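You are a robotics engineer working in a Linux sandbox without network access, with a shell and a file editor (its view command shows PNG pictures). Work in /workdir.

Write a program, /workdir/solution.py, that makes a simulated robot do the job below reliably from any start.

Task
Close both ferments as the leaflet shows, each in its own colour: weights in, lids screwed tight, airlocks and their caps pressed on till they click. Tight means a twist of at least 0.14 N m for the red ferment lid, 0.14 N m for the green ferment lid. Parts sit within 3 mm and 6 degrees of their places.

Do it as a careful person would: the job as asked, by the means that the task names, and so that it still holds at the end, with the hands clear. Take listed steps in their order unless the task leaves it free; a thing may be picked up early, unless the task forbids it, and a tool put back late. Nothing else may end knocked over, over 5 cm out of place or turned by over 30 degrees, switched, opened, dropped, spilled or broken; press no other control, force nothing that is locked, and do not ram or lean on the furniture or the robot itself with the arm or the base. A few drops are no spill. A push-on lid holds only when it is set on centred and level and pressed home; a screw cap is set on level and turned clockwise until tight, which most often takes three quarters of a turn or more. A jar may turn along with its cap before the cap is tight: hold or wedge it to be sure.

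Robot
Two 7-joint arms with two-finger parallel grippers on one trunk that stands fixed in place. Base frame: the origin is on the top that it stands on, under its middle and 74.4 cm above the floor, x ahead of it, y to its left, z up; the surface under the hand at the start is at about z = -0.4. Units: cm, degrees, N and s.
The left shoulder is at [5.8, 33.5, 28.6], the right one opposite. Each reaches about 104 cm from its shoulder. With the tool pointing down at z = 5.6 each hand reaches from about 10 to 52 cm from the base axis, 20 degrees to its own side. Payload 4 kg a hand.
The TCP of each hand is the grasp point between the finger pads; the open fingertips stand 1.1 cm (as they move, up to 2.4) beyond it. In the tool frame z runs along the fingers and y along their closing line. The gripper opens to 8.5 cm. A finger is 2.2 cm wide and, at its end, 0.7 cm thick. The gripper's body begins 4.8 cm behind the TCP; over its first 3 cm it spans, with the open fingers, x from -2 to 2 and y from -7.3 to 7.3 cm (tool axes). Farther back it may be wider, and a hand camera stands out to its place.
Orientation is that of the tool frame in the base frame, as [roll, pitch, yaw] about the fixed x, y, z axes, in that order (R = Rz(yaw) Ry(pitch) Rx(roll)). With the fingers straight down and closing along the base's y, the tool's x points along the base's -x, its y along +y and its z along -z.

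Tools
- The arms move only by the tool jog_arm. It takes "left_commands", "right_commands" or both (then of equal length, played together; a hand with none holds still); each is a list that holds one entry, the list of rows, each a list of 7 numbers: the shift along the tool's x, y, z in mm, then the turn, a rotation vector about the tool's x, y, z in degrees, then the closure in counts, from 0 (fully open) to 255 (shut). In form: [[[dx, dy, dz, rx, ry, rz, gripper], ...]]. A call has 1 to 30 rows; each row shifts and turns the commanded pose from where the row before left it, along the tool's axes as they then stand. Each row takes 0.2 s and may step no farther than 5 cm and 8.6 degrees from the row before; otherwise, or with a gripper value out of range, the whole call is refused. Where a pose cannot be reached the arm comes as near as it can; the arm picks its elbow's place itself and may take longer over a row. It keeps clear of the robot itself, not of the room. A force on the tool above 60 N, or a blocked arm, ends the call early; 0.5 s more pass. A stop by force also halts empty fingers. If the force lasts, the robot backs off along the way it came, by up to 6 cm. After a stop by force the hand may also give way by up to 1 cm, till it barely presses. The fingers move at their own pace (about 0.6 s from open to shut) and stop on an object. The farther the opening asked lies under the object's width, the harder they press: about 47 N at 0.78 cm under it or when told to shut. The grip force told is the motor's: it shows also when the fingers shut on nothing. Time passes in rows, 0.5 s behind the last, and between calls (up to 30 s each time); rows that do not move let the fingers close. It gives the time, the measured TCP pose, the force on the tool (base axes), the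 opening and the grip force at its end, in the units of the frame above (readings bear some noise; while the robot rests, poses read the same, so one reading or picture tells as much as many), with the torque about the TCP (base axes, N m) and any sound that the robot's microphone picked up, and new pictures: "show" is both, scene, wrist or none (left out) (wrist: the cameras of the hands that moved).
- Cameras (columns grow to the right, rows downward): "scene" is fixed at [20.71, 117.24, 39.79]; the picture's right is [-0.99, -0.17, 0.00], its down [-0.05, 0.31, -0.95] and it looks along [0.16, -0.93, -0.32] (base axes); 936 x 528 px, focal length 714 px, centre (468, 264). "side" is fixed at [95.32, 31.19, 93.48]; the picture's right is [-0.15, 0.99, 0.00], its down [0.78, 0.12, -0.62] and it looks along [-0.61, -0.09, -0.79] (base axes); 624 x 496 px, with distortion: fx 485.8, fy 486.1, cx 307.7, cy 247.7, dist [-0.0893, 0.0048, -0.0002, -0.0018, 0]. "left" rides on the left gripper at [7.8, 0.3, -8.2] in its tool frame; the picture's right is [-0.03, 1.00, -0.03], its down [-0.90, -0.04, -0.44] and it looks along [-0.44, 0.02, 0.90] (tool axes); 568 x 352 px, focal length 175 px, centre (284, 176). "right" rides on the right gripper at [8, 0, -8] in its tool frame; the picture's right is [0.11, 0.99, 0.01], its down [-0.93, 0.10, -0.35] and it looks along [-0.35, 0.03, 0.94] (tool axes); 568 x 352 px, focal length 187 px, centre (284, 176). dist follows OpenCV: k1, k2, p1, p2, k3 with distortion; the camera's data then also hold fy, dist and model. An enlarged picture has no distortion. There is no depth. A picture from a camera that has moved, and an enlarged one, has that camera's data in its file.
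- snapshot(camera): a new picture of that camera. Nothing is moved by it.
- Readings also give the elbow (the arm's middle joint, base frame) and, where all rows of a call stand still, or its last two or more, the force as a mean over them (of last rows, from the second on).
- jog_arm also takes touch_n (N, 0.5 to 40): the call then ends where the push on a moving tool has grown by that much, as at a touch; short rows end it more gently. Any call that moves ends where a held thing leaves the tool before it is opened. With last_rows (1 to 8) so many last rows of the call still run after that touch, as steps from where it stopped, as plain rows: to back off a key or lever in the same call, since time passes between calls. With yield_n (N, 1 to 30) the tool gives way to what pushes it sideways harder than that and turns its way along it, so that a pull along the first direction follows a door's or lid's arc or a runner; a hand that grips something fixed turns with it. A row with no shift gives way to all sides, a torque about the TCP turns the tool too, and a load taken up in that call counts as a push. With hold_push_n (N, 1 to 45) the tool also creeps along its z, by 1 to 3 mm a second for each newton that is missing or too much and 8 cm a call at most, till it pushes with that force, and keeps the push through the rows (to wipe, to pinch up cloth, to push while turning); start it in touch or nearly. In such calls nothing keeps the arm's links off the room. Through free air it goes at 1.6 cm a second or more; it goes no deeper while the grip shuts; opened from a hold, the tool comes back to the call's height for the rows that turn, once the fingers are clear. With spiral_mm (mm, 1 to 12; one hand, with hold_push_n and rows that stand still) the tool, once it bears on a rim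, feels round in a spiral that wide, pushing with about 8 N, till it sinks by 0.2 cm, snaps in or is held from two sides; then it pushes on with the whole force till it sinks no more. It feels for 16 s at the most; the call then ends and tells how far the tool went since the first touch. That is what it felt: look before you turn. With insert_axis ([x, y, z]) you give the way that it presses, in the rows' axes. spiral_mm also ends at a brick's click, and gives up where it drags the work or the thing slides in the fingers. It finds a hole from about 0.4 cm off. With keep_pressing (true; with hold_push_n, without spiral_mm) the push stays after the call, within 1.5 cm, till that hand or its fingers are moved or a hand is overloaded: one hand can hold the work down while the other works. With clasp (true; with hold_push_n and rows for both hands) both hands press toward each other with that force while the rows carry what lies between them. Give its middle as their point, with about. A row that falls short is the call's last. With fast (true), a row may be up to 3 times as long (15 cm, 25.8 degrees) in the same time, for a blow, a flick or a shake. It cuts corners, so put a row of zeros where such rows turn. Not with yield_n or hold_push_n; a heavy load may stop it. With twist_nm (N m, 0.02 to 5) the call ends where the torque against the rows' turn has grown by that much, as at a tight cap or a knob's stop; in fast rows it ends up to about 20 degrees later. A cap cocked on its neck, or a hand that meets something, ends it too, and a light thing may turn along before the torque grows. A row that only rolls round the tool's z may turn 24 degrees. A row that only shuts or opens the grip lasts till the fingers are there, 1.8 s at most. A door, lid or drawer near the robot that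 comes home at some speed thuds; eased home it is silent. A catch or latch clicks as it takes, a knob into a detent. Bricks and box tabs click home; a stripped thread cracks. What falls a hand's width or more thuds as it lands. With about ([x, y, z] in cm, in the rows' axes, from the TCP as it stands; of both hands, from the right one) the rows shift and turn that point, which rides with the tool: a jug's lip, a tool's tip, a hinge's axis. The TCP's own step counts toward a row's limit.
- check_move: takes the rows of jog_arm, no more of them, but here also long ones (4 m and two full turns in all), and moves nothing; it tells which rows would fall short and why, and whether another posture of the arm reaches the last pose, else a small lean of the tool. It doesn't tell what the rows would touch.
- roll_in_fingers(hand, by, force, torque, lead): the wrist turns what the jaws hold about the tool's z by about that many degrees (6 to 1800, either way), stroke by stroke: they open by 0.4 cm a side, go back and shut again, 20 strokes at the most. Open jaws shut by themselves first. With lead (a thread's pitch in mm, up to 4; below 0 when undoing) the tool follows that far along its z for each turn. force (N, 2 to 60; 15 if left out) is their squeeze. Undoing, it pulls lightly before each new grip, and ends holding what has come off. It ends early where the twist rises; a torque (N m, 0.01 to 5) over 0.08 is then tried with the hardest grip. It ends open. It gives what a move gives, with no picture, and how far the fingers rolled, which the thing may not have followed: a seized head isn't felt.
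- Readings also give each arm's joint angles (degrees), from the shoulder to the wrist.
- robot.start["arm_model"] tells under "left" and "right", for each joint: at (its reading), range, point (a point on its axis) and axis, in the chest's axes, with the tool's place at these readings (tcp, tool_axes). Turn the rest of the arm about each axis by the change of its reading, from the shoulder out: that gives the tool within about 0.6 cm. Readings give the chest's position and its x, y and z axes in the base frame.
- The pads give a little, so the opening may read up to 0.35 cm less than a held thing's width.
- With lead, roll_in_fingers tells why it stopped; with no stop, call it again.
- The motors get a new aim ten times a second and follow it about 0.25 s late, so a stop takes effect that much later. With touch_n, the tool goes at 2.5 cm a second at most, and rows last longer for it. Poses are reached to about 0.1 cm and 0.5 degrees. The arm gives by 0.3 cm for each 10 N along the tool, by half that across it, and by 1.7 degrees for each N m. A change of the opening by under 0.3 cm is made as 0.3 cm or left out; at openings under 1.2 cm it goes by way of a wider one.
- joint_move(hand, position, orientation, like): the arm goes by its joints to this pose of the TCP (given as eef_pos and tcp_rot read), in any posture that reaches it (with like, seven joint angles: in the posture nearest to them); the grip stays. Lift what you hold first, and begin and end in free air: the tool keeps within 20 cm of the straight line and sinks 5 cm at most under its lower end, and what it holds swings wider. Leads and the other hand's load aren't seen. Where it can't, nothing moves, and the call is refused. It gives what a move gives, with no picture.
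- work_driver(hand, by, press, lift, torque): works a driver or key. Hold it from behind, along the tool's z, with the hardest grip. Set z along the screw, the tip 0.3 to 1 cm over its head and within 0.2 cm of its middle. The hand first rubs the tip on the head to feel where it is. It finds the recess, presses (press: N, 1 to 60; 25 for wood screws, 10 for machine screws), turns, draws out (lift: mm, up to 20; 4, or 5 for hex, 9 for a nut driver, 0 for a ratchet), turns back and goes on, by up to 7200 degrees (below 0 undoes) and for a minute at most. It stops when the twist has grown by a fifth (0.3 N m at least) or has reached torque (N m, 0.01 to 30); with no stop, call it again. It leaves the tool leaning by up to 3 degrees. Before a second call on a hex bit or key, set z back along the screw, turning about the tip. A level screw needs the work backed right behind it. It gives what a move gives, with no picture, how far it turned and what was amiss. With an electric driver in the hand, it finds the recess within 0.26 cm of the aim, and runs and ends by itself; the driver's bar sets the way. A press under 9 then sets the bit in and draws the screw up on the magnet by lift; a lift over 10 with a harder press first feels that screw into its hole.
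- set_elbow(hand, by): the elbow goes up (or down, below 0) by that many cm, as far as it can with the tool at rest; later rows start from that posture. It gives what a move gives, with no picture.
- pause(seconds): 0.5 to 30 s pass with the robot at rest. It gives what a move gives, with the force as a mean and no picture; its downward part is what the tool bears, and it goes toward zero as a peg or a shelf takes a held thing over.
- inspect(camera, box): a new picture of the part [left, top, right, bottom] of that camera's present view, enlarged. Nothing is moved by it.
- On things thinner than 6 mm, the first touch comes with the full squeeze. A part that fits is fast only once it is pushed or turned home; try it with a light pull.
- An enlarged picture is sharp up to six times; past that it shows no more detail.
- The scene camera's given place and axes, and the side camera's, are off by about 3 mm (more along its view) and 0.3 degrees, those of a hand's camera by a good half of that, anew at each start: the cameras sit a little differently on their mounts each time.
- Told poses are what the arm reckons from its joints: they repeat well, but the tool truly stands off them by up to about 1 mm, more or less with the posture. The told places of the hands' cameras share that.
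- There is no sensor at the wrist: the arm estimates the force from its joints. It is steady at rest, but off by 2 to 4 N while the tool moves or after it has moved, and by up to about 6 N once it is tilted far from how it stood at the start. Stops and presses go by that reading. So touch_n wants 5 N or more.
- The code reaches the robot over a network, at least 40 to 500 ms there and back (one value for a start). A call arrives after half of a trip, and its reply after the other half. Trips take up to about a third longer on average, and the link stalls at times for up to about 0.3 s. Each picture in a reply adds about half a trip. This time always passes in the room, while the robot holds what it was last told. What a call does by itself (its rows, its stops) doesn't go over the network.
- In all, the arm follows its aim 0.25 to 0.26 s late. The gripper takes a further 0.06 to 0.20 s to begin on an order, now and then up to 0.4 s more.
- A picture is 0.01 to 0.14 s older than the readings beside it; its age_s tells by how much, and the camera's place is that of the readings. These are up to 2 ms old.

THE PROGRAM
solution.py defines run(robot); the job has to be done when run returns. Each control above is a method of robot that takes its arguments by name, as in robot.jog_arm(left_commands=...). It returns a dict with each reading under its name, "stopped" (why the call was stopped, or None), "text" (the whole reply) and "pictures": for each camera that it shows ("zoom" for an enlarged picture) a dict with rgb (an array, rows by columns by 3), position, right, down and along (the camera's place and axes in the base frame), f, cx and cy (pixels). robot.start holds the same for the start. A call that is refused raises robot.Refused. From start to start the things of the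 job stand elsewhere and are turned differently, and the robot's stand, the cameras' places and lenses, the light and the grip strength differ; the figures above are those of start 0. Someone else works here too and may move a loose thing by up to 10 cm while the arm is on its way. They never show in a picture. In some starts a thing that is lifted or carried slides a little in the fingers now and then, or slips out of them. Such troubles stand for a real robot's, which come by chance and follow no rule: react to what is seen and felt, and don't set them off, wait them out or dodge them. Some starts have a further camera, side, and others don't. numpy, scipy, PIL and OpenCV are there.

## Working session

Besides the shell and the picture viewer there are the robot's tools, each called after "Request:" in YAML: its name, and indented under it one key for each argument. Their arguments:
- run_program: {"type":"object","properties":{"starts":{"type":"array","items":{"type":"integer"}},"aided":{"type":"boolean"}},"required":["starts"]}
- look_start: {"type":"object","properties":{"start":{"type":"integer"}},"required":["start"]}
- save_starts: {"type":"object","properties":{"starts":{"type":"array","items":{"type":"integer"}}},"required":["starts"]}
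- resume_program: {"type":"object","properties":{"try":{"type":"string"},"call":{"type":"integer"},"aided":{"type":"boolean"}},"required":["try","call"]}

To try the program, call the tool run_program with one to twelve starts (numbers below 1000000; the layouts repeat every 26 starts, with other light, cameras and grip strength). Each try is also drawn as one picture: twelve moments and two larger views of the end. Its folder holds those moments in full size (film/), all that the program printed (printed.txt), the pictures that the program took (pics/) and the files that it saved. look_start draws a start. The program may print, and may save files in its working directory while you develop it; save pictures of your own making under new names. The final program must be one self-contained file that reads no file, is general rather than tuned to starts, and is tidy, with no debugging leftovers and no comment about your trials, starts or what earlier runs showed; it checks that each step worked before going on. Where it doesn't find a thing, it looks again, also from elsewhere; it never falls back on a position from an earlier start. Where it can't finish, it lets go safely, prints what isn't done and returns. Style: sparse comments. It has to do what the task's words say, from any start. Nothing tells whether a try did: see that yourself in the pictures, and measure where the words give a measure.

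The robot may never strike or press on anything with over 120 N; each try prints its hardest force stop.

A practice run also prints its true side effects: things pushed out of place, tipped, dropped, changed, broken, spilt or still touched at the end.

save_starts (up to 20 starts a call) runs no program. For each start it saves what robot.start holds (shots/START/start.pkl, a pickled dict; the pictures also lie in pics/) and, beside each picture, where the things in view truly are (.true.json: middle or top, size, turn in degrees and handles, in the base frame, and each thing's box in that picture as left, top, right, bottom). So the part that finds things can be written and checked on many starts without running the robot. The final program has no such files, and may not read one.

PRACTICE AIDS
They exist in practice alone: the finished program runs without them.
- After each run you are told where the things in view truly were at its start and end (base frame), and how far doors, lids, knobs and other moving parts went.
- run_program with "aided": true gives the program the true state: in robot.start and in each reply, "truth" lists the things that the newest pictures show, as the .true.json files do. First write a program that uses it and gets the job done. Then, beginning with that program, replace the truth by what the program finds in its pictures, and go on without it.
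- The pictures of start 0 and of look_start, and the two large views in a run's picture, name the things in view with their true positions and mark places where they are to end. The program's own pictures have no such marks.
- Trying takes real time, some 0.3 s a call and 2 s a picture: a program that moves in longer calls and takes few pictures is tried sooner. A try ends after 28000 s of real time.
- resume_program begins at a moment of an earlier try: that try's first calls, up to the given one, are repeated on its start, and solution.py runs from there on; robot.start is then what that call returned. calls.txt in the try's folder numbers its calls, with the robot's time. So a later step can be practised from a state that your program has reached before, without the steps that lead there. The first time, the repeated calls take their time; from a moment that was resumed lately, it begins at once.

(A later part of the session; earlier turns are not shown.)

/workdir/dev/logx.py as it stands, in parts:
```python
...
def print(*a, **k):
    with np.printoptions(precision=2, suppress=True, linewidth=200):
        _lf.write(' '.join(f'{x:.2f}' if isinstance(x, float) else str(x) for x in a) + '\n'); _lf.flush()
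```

Request:
run_program:
  starts: [0,2,4,5,6,7,9,11,12,13,17,19]
  aided: true

```text
start 0: the program ran to its end; ended at 45 s after 46 calls; force stops 0; side effects: none; picture: runs/009_start0/film.png
truly, at the start (base frame, cm): ferment stand middle [23.6, 6.3, 1.3], turned -124.0 degrees; chilli jar middle [38.1, 38.5, 6.6], turned -90.0 degrees; pickle weight middle [24.2, 36.6, 2.2], turned 21.0 degrees; airlock bell middle [38.5, 56.6, 2.7], turned 11.0 degrees; gherkin jar middle [27.5, -31.2, 6.6], turned -105.0 degrees; pickle weight middle [18.3, -30.1, 2.2], turned -99.0 degrees; airlock bell middle [31.2, -11.5, 2.7], turned 69.0 degrees; red ferment lid middle [24.5, 46.0, 1.6], turned -45.0 degrees; red airlock middle [39.4, 47.1, 5.1], turned -99.0 degrees; red airlock cap middle [30.6, 61.4, 1.1], turned 35.0 degrees; green ferment lid middle [19.7, -21.2, 1.8], turned -99.0 degrees; green airlock middle [44.6, -19.3, 1.2], turned -6.0 degrees; green airlock cap middle [16.4, -9.7, 1.1], turned -6.0 degrees; chilli board middle [34.7, 47.3, 0.8], turned -99.0 degrees; ferment leaflet middle [65.9, 44.7, 12.9], turned -104.0 degrees; butter muslin middle [59.4, 12.0, 2.8], its own corners [[46.6, 15.9, 3.5], [54.4, 4.8, 0.1], [59.1, 0.4, 1.7], [59.3, 12.6, 6.2]], 28% lying open
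truly, at the end (base frame, cm): ferment stand middle [23.6, 6.3, 1.3], turned -124.0 degrees; chilli jar middle [38.1, 38.5, 6.6], turned -90.0 degrees; pickle weight middle [24.2, 36.6, 2.2], turned 21.0 degrees; airlock bell middle [38.5, 56.6, 2.7], turned 11.0 degrees; gherkin jar middle [27.5, -31.2, 6.6], turned -105.0 degrees; pickle weight middle [18.3, -30.1, 2.2], turned -99.0 degrees; airlock bell middle [31.2, -11.5, 2.7], turned 69.0 degrees; red ferment lid middle [24.5, 46.0, 1.6], turned -45.0 degrees; red airlock middle [39.4, 47.1, 5.1], turned -99.0 degrees; red airlock cap middle [30.6, 61.4, 1.1], turned 35.0 degrees; green ferment lid middle [19.7, -21.2, 1.8], turned -99.0 degrees; green airlock middle [44.6, -19.3, 1.2], turned -6.0 degrees; green airlock cap middle [16.4, -9.7, 1.1], turned -6.0 degrees; address label middle [12.8, -73.2, 7.1], turned -99.0 degrees; label feeder middle [15.3, -73.6, 3.4], turned -99.0 degrees; fruit leather box middle [4.7, -62.5, 1.4], turned -116.0 degrees

start 2: the program ran to its end; ended at 41 s after 46 calls; force stops 0; side effects: none; picture: runs/009_start2/film.png
truly, at the start (base frame, cm): ferment stand middle [25.5, -14.4, 1.6], turned -66.0 degrees; chilli jar middle [37.8, 20.2, 6.9], turned 7.0 degrees; pickle weight middle [22.1, 18.3, 2.6], turned -180.0 degrees; airlock bell middle [39.4, 33.5, 3.1], turned -89.0 degrees; gherkin jar middle [30.4, -53.2, 6.9], turned -100.0 degrees; pickle weight middle [21.2, -52.9, 2.6], turned -94.0 degrees; airlock bell middle [29.8, -35.0, 3.1], turned 131.0 degrees; red ferment lid middle [26.5, 28.2, 2.2], turned 0.0 degrees; red airlock middle [37.4, 28.5, 2.8], turned -50.0 degrees; red airlock cap middle [28.1, 38.1, 1.8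], turned -37.0 degrees; green ferment lid middle [21.8, -43.9, 2.2], turned -94.0 degrees; green airlock middle [37.5, -45.7, 1.7], turned -82.0 degrees; green airlock cap middle [24.1, -36.3, 1.8], turned 42.0 degrees; ferment leaflet middle [58.5, 24.8, 13.2], turned -86.0 degrees; enamel tray middle [57.8, -12.3, 1.2], turned -91.0 degrees; butter muslin middle [59.8, -9.1, 3.2], its own corners [[46.8, -6.5, 3.9], [55.5, -16.6, 0.4], [60.5, -20.5, 2.0], [59.6, -8.4, 6.5]], 28% lying open
truly, at the end (base frame, cm): ferment stand middle [25.5, -14.4, 1.6], turned -66.0 degrees; chilli jar middle [37.8, 20.2, 6.9], turned 7.0 degrees; pickle weight middle [22.1, 18.3, 2.6], turned -180.0 degrees; airlock bell middle [39.4, 33.5, 3.1], turned -89.0 degrees; gherkin jar middle [30.4, -53.2, 6.9], turned -100.0 degrees; pickle weight middle [21.2, -52.9, 2.6], turned -94.0 degrees; airlock bell middle [29.8, -35.0, 3.1], turned 131.0 degrees; red ferment lid middle [26.5, 28.2, 2.2], turned 0.0 degrees; red airlock middle [37.4, 28.5, 2.8], turned -50.0 degrees; red airlock cap middle [28.1, 38.1, 1.8], turned -37.0 degrees; green ferment lid middle [21.8, -43.9, 2.2], turned -94.0 degrees; green airlock middle [37.5, -45.7, 1.7], turned -82.0 degrees; green airlock cap middle [24.1, -36.3, 1.8], turned 42.0 degrees; gherkin board middle [26.3, -44.7, 1.2], turned -94.0 degrees

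start 4: the program ran to its end; ended at 36 s after 45 calls; force stops 0; side effects: none; picture: runs/009_start4/film.png
truly, at the start (base frame, cm): ferment stand middle [23.1, -17.5, 0.8], turned -128.0 degrees; chilli jar middle [39.5, 12.6, 6.1], turned 118.0 degrees; pickle weight middle [25.1, 10.6, 1.8], turned 147.0 degrees; airlock bell middle [36.8, 26.7, 2.3], turned -82.0 degrees; gherkin jar middle [21.5, -61.8, 6.1], turned -112.0 degrees; pickle weight middle [12.6, -59.4, 1.8], turned -106.0 degrees; airlock bell middle [29.9, -47.3, 2.3], turned 45.0 degrees; red ferment lid middle [30.5, 22.5, 1.4], turned -102.0 degrees; red airlock middle [43.5, 31.2, 2.0], turned 68.0 degrees; red airlock cap middle [33.7, 34.9, 0.7], turned 129.0 degrees; green ferment lid middle [15.1, -50.8, 1.4], turned -106.0 degrees; green airlock middle [24.0, -53.4, 4.6], turned -106.0 degrees; green airlock cap middle [16.3, -39.1, 1.0], turned 112.0 degrees; ferment leaflet middle [61.6, 15.3, 12.4], turned -100.0 degrees; blue t-shirt middle [49.0, -51.3, 2.1], its own corners (two of the hem, then the upper outer ends) [[51.9, -46.8, -0.7], [49.3, -49.3, 0.7], [44.9, -42.8, -0.7], [54.0, -64.8, -0.7]], the middle of its top edge [40.4, -52.2, -0.6], 26% lying open; enamel tray middle [55.2, -23.1, 0.4], turned -89.0 degrees
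truly, at the end (base frame, cm): ferment stand middle [23.1, -17.5, 0.8], turned -128.0 degrees; chilli jar middle [39.5, 12.6, 6.1], turned 118.0 degrees; pickle weight middle [25.1, 10.6, 1.8], turned 147.0 degrees; airlock bell middle [36.8, 26.7, 2.3], turned -82.0 degrees; gherkin jar middle [21.5, -61.8, 6.1], turned -112.0 degrees; pickle weight middle [12.6, -59.4, 1.8], turned -106.0 degrees; airlock bell middle [29.9, -47.3, 2.3], turned 45.0 degrees; red ferment lid middle [30.5, 22.5, 1.4], turned -102.0 degrees; red airlock middle [43.5, 31.2, 2.0], turned 68.0 degrees; red airlock cap middle [33.7, 34.9, 0.7], turned 129.0 degrees; green ferment lid middle [15.1, -50.8, 1.4], turned -106.0 degrees; green airlock middle [24.0, -53.4, 4.6], turned -106.0 degrees; green airlock cap middle [16.3, -39.1, 1.0], turned 112.0 degrees; gherkin board middle [19.3, -52.6, 0.4], turned -106.0 degrees

start 5: the program ran to its end; ended at 57 s after 46 calls; force stops 0; side effects: none; picture: runs/009_start5/film.png
truly, at the start (base frame, cm): ferment stand middle [29.8, -7.5, 1.5], turned -98.0 degrees; chilli jar middle [29.8, 24.6, 6.8], turned 134.0 degrees; pickle weight middle [15.1, 21.4, 2.4], turned -37.0 degrees; airlock bell middle [24.1, 45.5, 2.9], turned -18.0 degrees; gherkin jar middle [36.8, -44.3, 6.8], turned -89.0 degrees; pickle weight middle [27.7, -45.7, 2.4], turned -83.0 degrees; airlock bell middle [36.6, -27.1, 2.9], turned -110.0 degrees; red ferment lid middle [19.9, 33.3, 2.0], turned -108.0 degrees; red airlock middle [38.8, 31.4, 1.4], turned 156.0 degrees; red airlock cap middle [31.5, 41.0, 1.3], turned -98.0 degrees; green ferment lid middle [26.6, -36.8, 2.0], turned -83.0 degrees; green airlock middle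 [21.9, -28.0, 2.6], turned -70.0 degrees; green airlock cap middle [32.0, -26.8, 1.7], turned -28.0 degrees; ferment leaflet middle [49.2, 40.1, 13.1], turned -81.0 degrees; butter muslin middle [55.2, 7.8, 3.0], its own corners [[41.9, 8.8, 3.7], [51.8, -0.2, 0.3], [57.3, -3.6, 1.9], [54.9, 8.4, 6.4]], 28% lying open; enamel tray middle [53.6, 4.3, 1.1], turned -84.0 degrees
truly, at the end (base frame, cm): ferment stand middle [29.8, -7.5, 1.5], turned -98.0 degrees; chilli jar middle [29.8, 24.6, 6.8], turned 134.0 degrees; pickle weight middle [15.1, 21.4, 2.4], turned -37.0 degrees; airlock bell middle [24.1, 45.5, 2.9], turned -18.0 degrees; gherkin jar middle [36.8, -44.3, 6.8], turned -89.0 degrees; pickle weight middle [27.7, -45.7, 2.4], turned -83.0 degrees; airlock bell middle [36.6, -27.1, 2.9], turned -110.0 degrees; red ferment lid middle [19.9, 33.3, 2.0], turned -108.0 degrees; red airlock middle [38.8, 31.4, 1.4], turned 156.0 degrees; red airlock cap middle [31.5, 41.0, 1.3], turned -98.0 degrees; green ferment lid middle [26.6, -36.8, 2.0], turned -83.0 degrees; green airlock middle [21.9, -28.0, 2.6], turned -70.0 degrees; green airlock cap middle [32.0, -26.8, 1.7], turned -28.0 degrees; little jam jar middle [10.6, -86.6, 3.2], turned -75.0 degrees

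start 6: the program ran to its end; ended at 51 s after 46 calls; force stops 0; side effects: none; picture: runs/009_start6/film.png
truly, at the start (base frame, cm): ferment stand middle [23.6, -11.6, 0.9], turned -124.0 degrees; chilli jar middle [36.3, 18.6, 6.2], turned 89.0 degrees; pickle weight middle [26.3, 14.7, 1.9], turned -134.0 degrees; airlock bell middle [28.5, 35.7, 2.4], turned 94.0 degrees; gherkin jar middle [35.7, -52.7, 6.2], turned -95.0 degrees; pickle weight middle [26.5, -53.2, 1.9], turned -89.0 degrees; airlock bell middle [23.4, -35.4, 2.4], turned 147.0 degrees; red ferment lid middle [21.6, 22.7, 1.5], turned 92.0 degrees; red airlock middle [30.0, 22.4, 2.1], turned 0.0 degrees; red airlock cap middle [22.4, 34.0, 1.1], turned -77.0 degrees; green ferment lid middle [26.3, -44.2, 1.5], turned -89.0 degrees; green airlock middle [45.8, -42.4, 0.9], turned 141.0 degrees; green airlock cap middle [30.2, -33.7, 1.1], turned 84.0 degrees; ferment leaflet middle [58.0, 29.1, 12.5], turned -99.0 degrees; butter muslin middle [60.4, -10.2, 2.5], its own corners [[47.3, -8.2, 3.2], [56.5, -17.9, -0.3], [61.5, -21.6, 1.3], [60.2, -9.6, 5.8]], 28% lying open; enamel tray middle [58.5, -13.6, 0.5], turned -88.0 degrees
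truly, at the end (base frame, cm): ferment stand middle [23.6, -11.6, 0.9], turned -124.0 degrees; chilli jar middle [36.3, 18.6, 6.2], turned 89.0 degrees; pickle weight middle [26.3, 14.7, 1.9], turned -134.0 degrees; airlock bell middle [28.5, 35.7, 2.4], turned 94.0 degrees; gherkin jar middle [35.7, -52.7, 6.2], turned -95.0 degrees; pickle weight middle [26.5, -53.2, 1.9], turned -89.0 degrees; airlock bell middle [23.4, -35.4, 2.4], turned 147.0 degrees; red ferment lid middle [21.6, 22.7, 1.5], turned 92.0 degrees; red airlock middle [30.0, 22.4, 2.1], turned 0.0 degrees; red airlock cap middle [22.4, 34.0, 1.1], turned -77.0 degrees; green ferment lid middle [26.3, -44.2, 1.5], turned -89.0 degrees; green airlock middle [45.8, -42.4, 0.9], turned 141.0 degrees; green airlock cap middle [30.2, -33.7, 1.1], turned 84.0 degrees

start 7: the program ran to its end; ended at 45 s after 46 calls; force stops 0; side effects: none; picture: runs/009_start7/film.png
truly, at the start (base frame, cm): ferment stand middle [31.1, -8.4, 0.7], turned -107.0 degrees; chilli jar middle [41.7, 28.1, 4.4], turned 101.0 degrees; pickle weight middle [27.3, 21.8, 1.7], turned -131.0 degrees; airlock bell middle [28.1, 43.0, 2.2], turned 159.0 degrees; gherkin jar middle [43.2, -44.8, 6.0], turned -86.0 degrees; pickle weight middle [34.2, -46.6, 1.7], turned -80.0 degrees; airlock bell middle [34.6, -26.1, 2.2], turned 1.0 degrees; red ferment lid middle [20.4, 32.7, 1.3], turned -78.0 degrees; red airlock middle [27.1, 37.3, 1.9], turned -58.0 degrees; red airlock cap middle [30.4, -28.0, 0.9], turned 160.0 degrees; green ferment lid middle [32.7, -37.7, 1.3], turned -80.0 degrees; green airlock middle [41.8, -36.2, 4.5], turned -80.0 degrees; green airlock cap middle [18.3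, 43.6, 0.9], turned -50.0 degrees; ferment leaflet middle [51.7, 40.0, 12.3], turned -75.0 degrees; blue t-shirt middle [63.1, -34.1, 2.4], its own corners (two of the hem, then the upper outer ends) [[72.9, -34.2, -0.7], [65.5, -33.8, -0.8], [57.1, -36.5, -0.8], [70.5, -40.6, -0.8]], the middle of its top edge [61.3, -37.9, -0.5], 20% lying open; chilli board middle [24.9, 33.2, 0.3], turned -78.0 degrees
truly, at the end (base frame, cm): ferment stand middle [31.1, -8.4, 0.7], turned -107.0 degrees; chilli jar middle [41.7, 28.1, 4.4], turned 101.0 degrees; pickle weight middle [27.3, 21.8, 1.7], turned -131.0 degrees; airlock bell middle [28.1, 43.0, 2.2], turned 159.0 degrees; gherkin jar middle [43.2, -44.8, 6.0], turned -86.0 degrees; pickle weight middle [34.2, -46.6, 1.7], turned -80.0 degrees; airlock bell middle [34.6, -26.1, 2.2], turned 1.0 degrees; red ferment lid middle [20.4, 32.7, 1.3], turned -78.0 degrees; red airlock middle [27.1, 37.3, 1.9], turned -58.0 degrees; red airlock cap middle [30.4, -28.0, 0.9], turned 160.0 degrees; green ferment lid middle [32.7, -37.7, 1.3], turned -80.0 degrees; green airlock middle [41.8, -36.2, 4.5], turned -80.0 degrees; green airlock cap middle [18.3, 43.6, 0.9], turned -50.0 degrees; fruit leather box middle [29.3, -79.1, 3.6], turned -128.0 degrees

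start 9: the program ran to its end; ended at 39 s after 46 calls; force stops 0; side effects: none; picture: runs/009_start9/film.png
truly, at the start (base frame, cm): ferment stand middle [23.1, -9.9, 1.0], turned -65.0 degrees; chilli jar middle [21.4, 17.1, 6.3], turned -2.0 degrees; pickle weight middle [31.1, 35.9, 2.0], turned 109.0 degrees; airlock bell middle [39.8, 32.6, 0.4], turned -88.0 degrees; gherkin jar middle [39.1, -53.4, 6.3], turned -88.0 degrees; pickle weight middle [30.0, -55.0, 2.0], turned -82.0 degrees; airlock bell middle [30.0, -35.1, 2.5], turned -111.0 degrees; red ferment lid middle [23.2, 27.6, 1.6], turned -89.0 degrees; red airlock middle [33.8, 21.9, 2.2], turned -112.0 degrees; red airlock cap middle [24.2, 35.5, 1.2], turned -78.0 degrees; green ferment lid middle [28.7, -46.1, 1.6], turned -82.0 degrees; green airlock middle [48.4, -29.7, 1.0], turned -135.0 degrees; green airlock cap middle [23.5, -36.9, 1.2], turned -131.0 degrees; butter muslin middle [53.0, -7.0, 2.5], its own corners [[39.9, -8.9, 3.3], [51.5, -15.6, -0.2], [57.6, -17.6, 1.4], [52.7, -6.5, 5.9]], 28% lying open; ferment leaflet middle [59.1, 30.1, 12.6], turned -81.0 degrees; enamel tray middle [52.2, -10.7, 0.6], turned -71.0 degrees
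truly, at the end (base frame, cm): ferment stand middle [23.1, -9.9, 1.0], turned -65.0 degrees; chilli jar middle [21.4, 17.1, 6.3], turned -2.0 degrees; pickle weight middle [31.1, 35.9, 2.0], turned 109.0 degrees; airlock bell middle [39.8, 32.6, 0.4], turned -88.0 degrees; gherkin jar middle [39.1, -53.4, 6.3], turned -88.0 degrees; pickle weight middle [30.0, -55.0, 2.0], turned -82.0 degrees; airlock bell middle [30.0, -35.1, 2.5], turned -111.0 degrees; red ferment lid middle [23.2, 27.6, 1.6], turned -89.0 degrees; red airlock middle [33.8, 21.9, 2.2], turned -112.0 degrees; red airlock cap middle [24.2, 35.5, 1.2], turned -78.0 degrees; green ferment lid middle [28.7, -46.1, 1.6], turned -82.0 degrees; green airlock middle [48.4, -29.7, 1.0], turned -135.0 degrees; green airlock cap middle [23.5, -36.9, 1.2], turned -131.0 degrees

start 11: the program ran to its end; ended at 58 s after 46 calls; force stops 0; side effects: none; picture: runs/009_start11/film.png
truly, at the start (base frame, cm): ferment stand middle [31.7, 21.1, 1.2], turned -68.0 degrees; chilli jar middle [52.4, 39.8, 4.9], turned -21.0 degrees; pickle weight middle [31.8, 39.7, 1.8], turned 132.0 degrees; airlock bell middle [39.4, 59.0, 2.6], turned -61.0 degrees; gherkin jar middle [31.9, -24.9, 6.5], turned -101.0 degrees; pickle weight middle [22.7, -24.4, 2.1], turned -95.0 degrees; airlock bell middle [32.1, -6.4, 2.6], turned 104.0 degrees; red ferment lid middle [35.1, 62.3, 1.7], turned 55.0 degrees; red airlock middle [20.9, 51.6, 1.1], turned -9.0 degrees; red airlock cap middle [47.4, 59.0, 1.4], turned 159.0 degrees; green ferment lid middle [23.5, -15.5, 1.7], turned -95.0 degrees; green airlock middle [42.3, -11.7, 1.1], turned -5.0 degrees; green airlock cap middle [36.6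, -18.3, 1.4], turned -4.0 degrees; ferment leaflet middle [65.5, 48.7, 12.8], turned -94.0 degrees; chilli board middle [38.7, 52.2, 0.7], turned -99.0 degrees; butter muslin middle [59.2, 14.6, 2.7], its own corners [[46.3, 17.5, 3.4], [54.8, 7.2, 0.0], [59.7, 3.1, 1.5], [59.0, 15.2, 6.0]], 28% lying open
truly, at the end (base frame, cm): ferment stand middle [31.7, 21.1, 1.2], turned -68.0 degrees; chilli jar middle [52.4, 39.8, 4.9], turned -21.0 degrees; pickle weight middle [31.8, 39.7, 1.8], turned 132.0 degrees; airlock bell middle [39.4, 59.0, 2.6], turned -61.0 degrees; gherkin jar middle [31.9, -24.9, 6.5], turned -101.0 degrees; pickle weight middle [22.7, -24.4, 2.1], turned -95.0 degrees; airlock bell middle [32.1, -6.4, 2.6], turned 104.0 degrees; red ferment lid middle [35.1, 62.3, 1.7], turned 55.0 degrees; red airlock middle [20.9, 51.6, 1.1], turned -9.0 degrees; red airlock cap middle [47.4, 59.0, 1.4], turned 159.0 degrees; green ferment lid middle [23.5, -15.5, 1.7], turned -95.0 degrees; green airlock middle [42.3, -11.7, 1.1], turned -5.0 degrees; green airlock cap middle [36.6, -18.3, 1.4], turned -4.0 degrees; address label middle [16.2, -68.3, 7.0], turned -99.0 degrees; label feeder middle [18.8, -68.7, 3.3], turned -99.0 degrees; fruit leather box middle [4.8, -60.4, 4.0], turned 173.0 degrees

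start 12: the program ran to its end; ended at 59 s after 46 calls; force stops 0; side effects: none; picture: runs/009_start12/film.png
truly, at the start (base frame, cm): ferment stand middle [24.0, -13.1, 1.5], turned -102.0 degrees; chilli jar middle [36.2, 14.8, 6.8], turned 81.0 degrees; pickle weight middle [27.6, 12.9, 2.5], turned -95.0 degrees; airlock bell middle [40.7, 35.5, 0.9], turned -7.0 degrees; gherkin jar middle [29.1, -57.7, 6.8], turned -102.0 degrees; pickle weight middle [20.0, -57.1, 2.5], turned -96.0 degrees; airlock bell middle [33.8, -45.8, 3.0], turned 23.0 degrees; red ferment lid middle [27.0, 22.7, 2.1], turned -72.0 degrees; red airlock middle [35.9, 24.9, 2.7], turned -60.0 degrees; red airlock cap middle [28.6, 31.9, 1.7], turned 34.0 degrees; green ferment lid middle [20.8, -48.2, 2.1], turned -96.0 degrees; green airlock middle [29.1, -40.0, 2.7], turned -66.0 degrees; green airlock cap middle [18.6, -37.9, 1.7], turned 102.0 degrees; ferment leaflet middle [60.4, 18.1, 13.1], turned -96.0 degrees; butter muslin middle [53.5, -16.6, 3.1], its own corners [[41.3, -11.4, 3.8], [47.8, -23.1, 0.3], [51.9, -28.0, 1.9], [53.5, -15.9, 6.4]], 28% lying open; chilli board middle [32.8, 21.0, 1.1], turned -95.0 degrees
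truly, at the end (base frame, cm): ferment stand middle [24.0, -13.1, 1.5], turned -102.0 degrees; chilli jar middle [36.2, 14.8, 6.8], turned 81.0 degrees; pickle weight middle [27.6, 12.9, 2.5], turned -95.0 degrees; airlock bell middle [40.7, 35.5, 0.9], turned -7.0 degrees; gherkin jar middle [29.1, -57.7, 6.8], turned -102.0 degrees; pickle weight middle [20.0, -57.1, 2.5], turned -96.0 degrees; airlock bell middle [33.8, -45.8, 3.0], turned 23.0 degrees; red ferment lid middle [27.0, 22.7, 2.1], turned -72.0 degrees; red airlock middle [35.9, 24.9, 2.7], turned -60.0 degrees; red airlock cap middle [28.6, 31.9, 1.7], turned 34.0 degrees; green ferment lid middle [20.8, -48.2, 2.1], turned -96.0 degrees; green airlock middle [29.1, -40.0, 2.7], turned -66.0 degrees; green airlock cap middle [18.6, -37.9, 1.7], turned 102.0 degrees; gherkin board middle [25.3, -49.1, 1.1], turned -96.0 degrees

start 13: the program ran to its end; ended at 37 s after 46 calls; force stops 0; side effects: none; picture: runs/009_start13/film.png
truly, at the start (base frame, cm): ferment stand middle [30.5, -15.3, 1.3], turned -101.0 degrees; chilli jar middle [32.3, 26.4, 6.6], turned -91.0 degrees; pickle weight middle [20.4, 15.4, 2.2], turned -158.0 degrees; airlock bell middle [12.7, 15.5, 0.6], turned 90.0 degrees; gherkin jar middle [37.2, -54.7, 6.6], turned -93.0 degrees; pickle weight middle [28.0, -55.5, 2.2], turned -87.0 degrees; airlock bell middle [33.6, -36.3, 2.7], turned 38.0 degrees; red ferment lid middle [20.7, 31.0, 1.8], turned 17.0 degrees; red airlock middle [28.4, 36.6, 2.4], turned -66.0 degrees; red airlock cap middle [19.3, 37.2, 1.5], turned 101.0 degrees; green ferment lid middle [27.5, -46.5, 1.8], turned -87.0 degrees; green airlock middle [36.7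, -46.0, 5.1], turned -87.0 degrees; green airlock cap middle [27.0, -38.0, 1.5], turned -87.0 degrees; ferment leaflet middle [52.5, 26.5, 12.9], turned -81.0 degrees; butter muslin middle [59.7, -7.8, 2.8], its own corners [[46.4, -7.9, 3.5], [57.1, -16.0, 0.0], [63.0, -18.8, 1.6], [59.4, -7.2, 6.1]], 28% lying open; enamel tray middle [58.4, -11.4, 0.9], turned -78.0 degrees
truly, at the end (base frame, cm): ferment stand middle [30.5, -15.3, 1.3], turned -101.0 degrees; chilli jar middle [32.3, 26.4, 6.6], turned -91.0 degrees; pickle weight middle [20.4, 15.4, 2.2], turned -158.0 degrees; airlock bell middle [12.7, 15.5, 0.6], turned 90.0 degrees; gherkin jar middle [37.2, -54.7, 6.6], turned -93.0 degrees; pickle weight middle [28.0, -55.5, 2.2], turned -87.0 degrees; airlock bell middle [33.6, -36.3, 2.7], turned 38.0 degrees; red ferment lid middle [20.7, 31.0, 1.8], turned 17.0 degrees; red airlock middle [28.4, 36.6, 2.4], turned -66.0 degrees; red airlock cap middle [19.3, 37.2, 1.5], turned 101.0 degrees; green ferment lid middle [27.5, -46.5, 1.8], turned -87.0 degrees; green airlock middle [36.7, -46.0, 5.1], turned -87.0 degrees; green airlock cap middle [27.0, -38.0, 1.5], turned -87.0 degrees

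start 17: the program ran to its end; ended at 44 s after 46 calls; force stops 0; side effects: none; picture: runs/009_start17/film.png
truly, at the start (base frame, cm): ferment stand middle [21.6, 1.8, 1.5], turned -63.0 degrees; chilli jar middle [43.1, 20.7, 2.8], turned 83.0 degrees; pickle weight middle [25.7, 23.9, 2.5], turned -115.0 degrees; airlock bell middle [27.4, 41.7, 3.0], turned 63.0 degrees; gherkin jar middle [24.6, -46.0, 6.8], turned -104.0 degrees; pickle weight middle [15.4, -45.1, 2.5], turned -98.0 degrees; airlock bell middle [29.1, -22.5, 0.9], turned 174.0 degrees; red ferment lid middle [27.3, 47.1, 1.8], turned -154.0 degrees; red airlock middle [20.9, 32.1, 2.7], turned -97.0 degrees; red airlock cap middle [39.9, 40.3, 1.4], turned 70.0 degrees; green ferment lid middle [16.6, -36.2, 2.1], turned -98.0 degrees; green airlock middle [24.2, -27.4, 2.7], turned -111.0 degrees; green airlock cap middle [16.6, -26.3, 1.7], turned -126.0 degrees; ferment leaflet middle [59.4, 32.2, 13.1], turned -88.0 degrees; butter muslin middle [55.3, -1.4, 3.0], its own corners [[42.6, 2.4, 3.7], [50.3, -8.6, 0.3], [55.1, -13.0, 1.8], [55.2, -0.8, 6.4]], 28% lying open; chilli board middle [28.4, 33.0, 1.1], turned -102.0 degrees
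truly, at the end (base frame, cm): ferment stand middle [21.6, 1.8, 1.5], turned -63.0 degrees; chilli jar middle [43.1, 20.7, 2.8], turned 83.0 degrees; pickle weight middle [25.7, 23.9, 2.5], turned -115.0 degrees; airlock bell middle [27.4, 41.7, 3.0], turned 63.0 degrees; gherkin jar middle [24.6, -46.0, 6.8], turned -104.0 degrees; pickle weight middle [15.4, -45.1, 2.5], turned -98.0 degrees; airlock bell middle [29.1, -22.5, 0.9], turned 174.0 degrees; red ferment lid middle [27.3, 47.1, 1.8], turned -154.0 degrees; red airlock middle [20.9, 32.1, 2.7], turned -97.0 degrees; red airlock cap middle [39.9, 40.3, 1.4], turned 70.0 degrees; green ferment lid middle [16.6, -36.2, 2.1], turned -98.0 degrees; green airlock middle [24.2, -27.4, 2.7], turned -111.0 degrees; green airlock cap middle [16.6, -26.3, 1.7], turned -126.0 degrees; address label middle [10.1, -86.3, 7.4], turned -98.0 degrees; label feeder middle [12.7, -86.6, 3.6], turned -98.0 degrees

start 19: the program ran to its end; ended at 49 s after 46 calls; force stops 0; side effects: none; picture: runs/009_start19/film.png
truly, at the start (base frame, cm): ferment stand middle [30.3, -11.1, 1.6], turned -85.0 degrees; chilli jar middle [44.5, 20.0, 4.4], turned -88.0 degrees; pickle weight middle [22.5, 13.7, 2.6], turned -180.0 degrees; airlock bell middle [20.9, 32.0, 3.1], turned 22.0 degrees; gherkin jar middle [41.1, -51.3, 6.9], turned -90.0 degrees; pickle weight middle [32.0, -52.5, 2.6], turned -84.0 degrees; airlock bell middle [37.3, -32.6, 3.1], turned 73.0 degrees; red ferment lid middle [28.9, 18.5, 2.2], turned 91.0 degrees; red airlock middle [32.4, 38.6, 2.8], turned 41.0 degrees; red airlock cap middle [20.6, 36.7, 1.8], turned 6.0 degrees; green ferment lid middle [31.1, -43.5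, 2.2], turned -84.0 degrees; green airlock middle [40.3, -42.6, 5.4], turned -84.0 degrees; green airlock cap middle [27.3, -33.5, 1.8], turned -154.0 degrees; enamel tray middle [51.8, -12.5, 1.2], turned -88.0 degrees; butter muslin middle [53.8, -9.2, 3.2], its own corners [[40.6, -7.1, 3.9], [49.8, -16.9, 0.4], [55.0, -20.6, 2.0], [53.6, -8.5, 6.5]], 28% lying open; ferment leaflet middle [58.2, 25.7, 13.2], turned -86.0 degrees
truly, at the end (base frame, cm): ferment stand middle [30.3, -11.1, 1.6], turned -85.0 degrees; chilli jar middle [44.5, 20.0, 4.4], turned -88.0 degrees; pickle weight middle [22.5, 13.7, 2.6], turned -180.0 degrees; airlock bell middle [20.9, 32.0, 3.1], turned 22.0 degrees; gherkin jar middle [41.1, -51.3, 6.9], turned -90.0 degrees; pickle weight middle [32.0, -52.5, 2.6], turned -84.0 degrees; airlock bell middle [37.3, -32.6, 3.1], turned 73.0 degrees; red ferment lid middle [28.9, 18.5, 2.2], turned 91.0 degrees; red airlock middle [32.4, 38.6, 2.8], turned 41.0 degrees; red airlock cap middle [20.6, 36.7, 1.8], turned 6.0 degrees; green ferment lid middle [31.1, -43.5, 2.2], turned -84.0 degrees; green airlock middle [40.3, -42.6, 5.4], turned -84.0 degrees; green airlock cap middle [27.3, -33.5, 1.8], turned -154.0 degrees
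```

```bash
cd /workdir && mkdir -p data && for d in runs/008_start* runs/009_start*; do s=${d##*start}; cp $d/survey.pkl data/survey$s.pkl; done; ls -la data; df -h . | tail -1; du -sh runs; python3 - <<'E'
import pickle,numpy as np
d=pickle.load(open('data/survey11.pkl','rb'))
for k,t in d['truth'].items(): print(k,{a:b for a,b in t.items() if a!='name'})
print({k:(v if k!='rgb' else 0) for k,v in d['views'][0]['tiles'][0].items()})
print({k:(v if k!='rgb' else 0) for k,v in d['views'][0]['whole'].items()})
print(d['start'].keys())
E
cat dev/vis0.py
```

```text
total 148636
drwxr-xr-x  2 agent agent     4096 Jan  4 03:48 .
drwxr-xr-x 10 agent agent     4096 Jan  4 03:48 ..
-rw-r--r--  1 agent agent  9398763 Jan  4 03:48 survey0.pkl
-rw-r--r--  1 agent agent 10438554 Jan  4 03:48 survey1.pkl
-rw-r--r--  1 agent agent 10019104 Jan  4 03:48 survey11.pkl
-rw-r--r--  1 agent agent 11001016 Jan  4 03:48 survey12.pkl
-rw-r--r--  1 agent agent 10130638 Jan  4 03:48 survey13.pkl
-rw-r--r--  1 agent agent  9570114 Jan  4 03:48 survey17.pkl
-rw-r--r--  1 agent agent 10549789 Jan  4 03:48 survey19.pkl
-rw-r--r--  1 agent agent 10882144 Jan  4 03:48 survey2.pkl
-rw-r--r--  1 agent agent 10079027 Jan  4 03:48 survey3.pkl
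-rw-r--r--  1 agent agent 10879564 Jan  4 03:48 survey4.pkl
-rw-r--r--  1 agent agent  9830568 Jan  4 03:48 survey5.pkl
-rw-r--r--  1 agent agent  9921682 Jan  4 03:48 survey6.pkl
-rw-r--r--  1 agent agent 10304126 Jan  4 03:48 survey7.pkl
-rw-r--r--  1 agent agent  9819457 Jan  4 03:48 survey8.pkl
-rw-r--r--  1 agent agent  9335615 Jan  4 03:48 survey9.pkl
/dev/vda        252G  2.3G   79G   3% /
504M	runs
('ferment stand', 0) {'centre': [31.7, 21.1, 1.2], 'size': [22.4, 11.0, 3.3], 'yaw': -68.0, 'tilt': 0, 'foot_top_z': [-0.5, 2.8]}
('chilli jar', 0) {'centre': [52.4, 39.8, 4.9], 'size': [6.0, 6.0, 11.5], 'yaw': -21.0, 'tilt': 57, 'foot_top_z': [-0.9, 10.7]}
('pickle weight', 5) {'centre': [31.8, 39.7, 1.8], 'size': [4.3, 4.3, 2.8], 'yaw': 132.0, 'tilt': 36, 'foot_top_z': [-1.1, 4.7]}
('airlock bell', 7) {'centre': [39.4, 59.0, 2.6], 'size': [2.1, 2.1, 3.8], 'yaw': -61.0, 'tilt': 0, 'foot_top_z': [0.7, 4.5]}
('gherkin jar', 0) {'centre': [31.9, -24.9, 6.5], 'size': [6.0, 6.0, 11.5], 'yaw': -101.0, 'tilt': 0, 'foot_top_z': [0.7, 12.2]}
('pickle weight', -3) {'centre': [22.7, -24.4, 2.1], 'size': [4.3, 4.3, 2.8], 'yaw': -95.0, 'tilt': 0, 'foot_top_z': [0.7, 3.5]}
('airlock bell', -1) {'centre': [32.1, -6.4, 2.6], 'size': [2.1, 2.1, 3.8], 'yaw': 104.0, 'tilt': 0, 'foot_top_z': [0.7, 4.5]}
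('red ferment lid', 0) {'centre': [35.1, 62.3, 1.7], 'size': [6.1, 6.1, 2.0], 'yaw': 55.0, 'tilt': 0, 'foot_top_z': [0.7, 2.7]}
('red airlock', 0) {'centre': [20.9, 51.6, 1.1], 'size': [3.2, 3.2, 8.5], 'yaw': -9.0, 'tilt': 90, 'foot_top_z': [-0.7, 3.0]}
('red airlock cap', 0) {'centre': [47.4, 59.0, 1.4], 'size': [3.8, 3.8, 1.3], 'yaw': 159.0, 'tilt': 0, 'foot_top_z': [0.7, 2.0]}
('green ferment lid', 0) {'centre': [23.5, -15.5, 1.7], 'size': [6.1, 6.1, 2.0], 'yaw': -95.0, 'tilt': 0, 'foot_top_z': [0.7, 2.7]}
('green airlock', 0) {'centre': [42.3, -11.7, 1.1], 'size': [3.2, 3.2, 8.5], 'yaw': -5.0, 'tilt': 90, 'foot_top_z': [-1.1, 3.4]}
('green airlock cap', 0) {'centre': [36.6, -18.3, 1.4], 'size': [3.8, 3.8, 1.3], 'yaw': -4.0, 'tilt': 0, 'foot_top_z': [0.7, 2.0]}
('address label', 0) {'centre': [16.2, -68.3, 7.0], 'size': [7.6, 11.4, 0.0], 'yaw': -99.0, 'tilt': 0, 'foot_top_z': [7.0, 7.1]}
('label feeder', 0) {'centre': [18.8, -68.7, 3.3], 'size': [12.0, 11.8, 7.5], 'yaw': -99.0, 'tilt': 0, 'foot_top_z': [-0.5, 7.0]}
('fruit leather box', 0) {'centre': [4.8, -60.4, 4.0], 'size': [9.0, 4.5, 3.5], 'yaw': 173.0, 'tilt': 90, 'foot_top_z': [-0.5, 8.5]}
('gherkin board', 0) {'centre': [27.9, -16.4, 0.7], 'size': [25.0, 18.0, 2.4], 'yaw': -95.0, 'tilt': 0, 'foot_top_z': [-0.5, 1.9]}
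('blue t-shirt', 0) {'centre': [57.8, -24.6, 2.9], 'corners': [[60.2, -35.3, 1.8], [69.1, -24.2, 0.1], [54.2, -15.7, -0.2], [49.4, -23.9, -0.3]], 'top_z': 11.7, 'own_corners': [[62.0, -32.8, -0.3], [63.1, -23.3, -0.3], [54.9, -16.9, -0.4], [60.3, -32.9, -0.4]], 'lies_open': 0.18, 'neck': [64.9, -25.5, 0.2]}
{'position': array([27.99,  7.1 , 49.11]), 'right': array([-0.0141, -0.9788, -0.2047]), 'down': array([-0.9656, -0.0399,  0.2571]), 'along': array([-0.2598,  0.2013, -0.9444]), 'f': 502.7, 'cx': 553.0, 'cy': 528.9, 'age_s': 0.089, 'rgb': 0}
{'position': array([27.98,  7.09, 49.11]), 'right': array([-0.0148, -0.9787, -0.205 ]), 'down': array([-0.9657, -0.0392,  0.2568]), 'along': array([-0.2594,  0.2017, -0.9444]), 'f': 167.3, 'cx': 284.0, 'cy': 176.0, 'age_s': 0.092, 'rgb': 0}
dict_keys(['stopped', 'text', 'clock', 'left_eef_pos', 'left_tcp_rot', 'left_contact_force', 'left_moment', 'left_gripper_width', 'left_gripper_force', 'left_joint angles', 'left_elbow', 'right_eef_pos', 'right_tcp_rot', 'right_contact_force', 'right_moment', 'right_gripper_width', 'right_gripper_force', 'right_joint angles', 'right_elbow', 'chest position', 'chest axes', 'truth', 'arm_model'])
import numpy as np, cv2, json, glob, pickle
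from scipy.spatial.transform import Rotation as Rot
from scipy.optimize import least_squares
from PIL import Image
UP=np.array([0,0,1.])
def unit(v):
    v=np.asarray(v,float); return v/np.linalg.norm(v,axis=-1,keepdims=True)
class V:
    def __init__(s,f):
        c=json.load(open(f.replace('.png','.json'))); s.rgb=np.array(Image.open(f).convert('RGB'))
        s.pos=np.array(c['position']); s.M=np.array([c['right'],c['down'],c['along']]); s.f=c['f']; s.c=np.array([c['cx'],c['cy']])-0.5
        s.img=cv2.GaussianBlur(s.rgb.astype(np.float32),(0,0),0.7); s.name=f
    def proj(s,P,off=np.zeros(6)):
        q=(P-s.pos)@s.M.T-off[:3]; q=q+np.cross(off[3:],q)
        return s.f*q[...,:2]/q[...,2:]+s.c
def elem(e,p,a,cam,solids,n=48):
    d=cam-p; hc=d@a; u=d-hc*a; D=np.linalg.norm(u); u/=D; v=np.cross(a,u)
    if e[0]=='ring':
        ph=np.arange(n)*2*np.pi/n; L=np.c_[e[1]*np.cos(ph),e[1]*np.sin(ph),np.full(n,e[2])]; T=np.c_[-np.sin(ph),np.cos(ph),0*ph]
    else:
        ph=np.arccos(min(e[1]/D,1))*np.repeat([1,-1],8); L=np.c_[e[1]*np.cos(ph),e[1]*np.sin(ph),np.tile(np.linspace(e[2],e[3],10)[1:-1],2)]; T=np.tile([0,0,1.],(16,1))
    ok=np.ones(len(L),bool); r=np.array([D,0,hc])-L
    for R,h0,h1 in solids:
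        t0=(h0-L[:,2])/r[:,2]; t1=(h1-L[:,2])/r[:,2]; lo=np.maximum(np.minimum(t0,t1),0); hi=np.maximum(t0,t1)
        t=np.clip(-(L[:,:2]*r[:,:2]).sum(1)/(r[:,:2]**2).sum(1),lo,hi)
        ok&=~((hi>lo)&(np.linalg.norm(L[:,:2]+t[:,None]*r[:,:2],axis=1)<R))
    B=np.array([u,v,a]); return p+L@B,T@B,ok
def find(v,x,n,L):
    s=np.arange(-L-1,L+1.01,0.5); t=np.c_[-n[:,1],n[:,0]]
    pr=0
    for k in(-1.5,0,1.5):
        q=(x[:,None]+s[None,:,None]*n[:,None]+k*t[:,None]).astype(np.float32)
        pr=pr+cv2.remap(v.img,q[...,0],q[...,1],cv2.INTER_LINEAR,borderMode=cv2.BORDER_REPLICATE)/3
    g=np.linalg.norm(pr[:,2:]-pr[:,:-2],axis=2); s=s[1:-1]
    pk=(g[:,1:-1]>g[:,:-2])&(g[:,1:-1]>=g[:,2:]); sc=np.where(pk,np.sqrt(g[:,1:-1])*np.exp(-0.5*(s[1:-1]/L*1.3)**2),0)
    i=sc.argmax(1)+1; r=np.arange(len(x)); a,b,c=g[r,i-1],g[r,i],g[r,i+1]
    off=s[i]+0.25*(a-c)/np.minimum(a-2*b+c,-1e-6)
    return x+off[:,None]*n,np.where(sc.max(1)>0,b,0),pr.sum(2).min(1)
```

```bash
cd /workdir && cat > dev/sm.py <<'E'
import pickle,numpy as np,cv2,sys
def stitch(v):
    T=[cv2.imdecode(t['rgb'],1) for t in v['tiles']]
    return np.vstack([np.hstack([T[0],T[2]]),np.hstack([T[1],T[3]])])[...,::-1]
if __name__=='__main__':
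    ims=[]
    for a in sys.argv[1:]:
        s,i=a.split(':'); d=pickle.load(open(f'data/survey{s}.pkl','rb')); ims.append(stitch(d['views'][int(i)]))
    if len(ims)==4: im=np.vstack([np.hstack(ims[:2]),np.hstack(ims[2:])]); im=cv2.resize(im,None,fx=.85,fy=.85,interpolation=cv2.INTER_AREA)
    else: im=np.vstack(ims)
    cv2.imwrite('tmp/a.png',im)
E
python3 dev/sm.py 11:2 17:1 13:0 19:4
```

```text
(no output)
```

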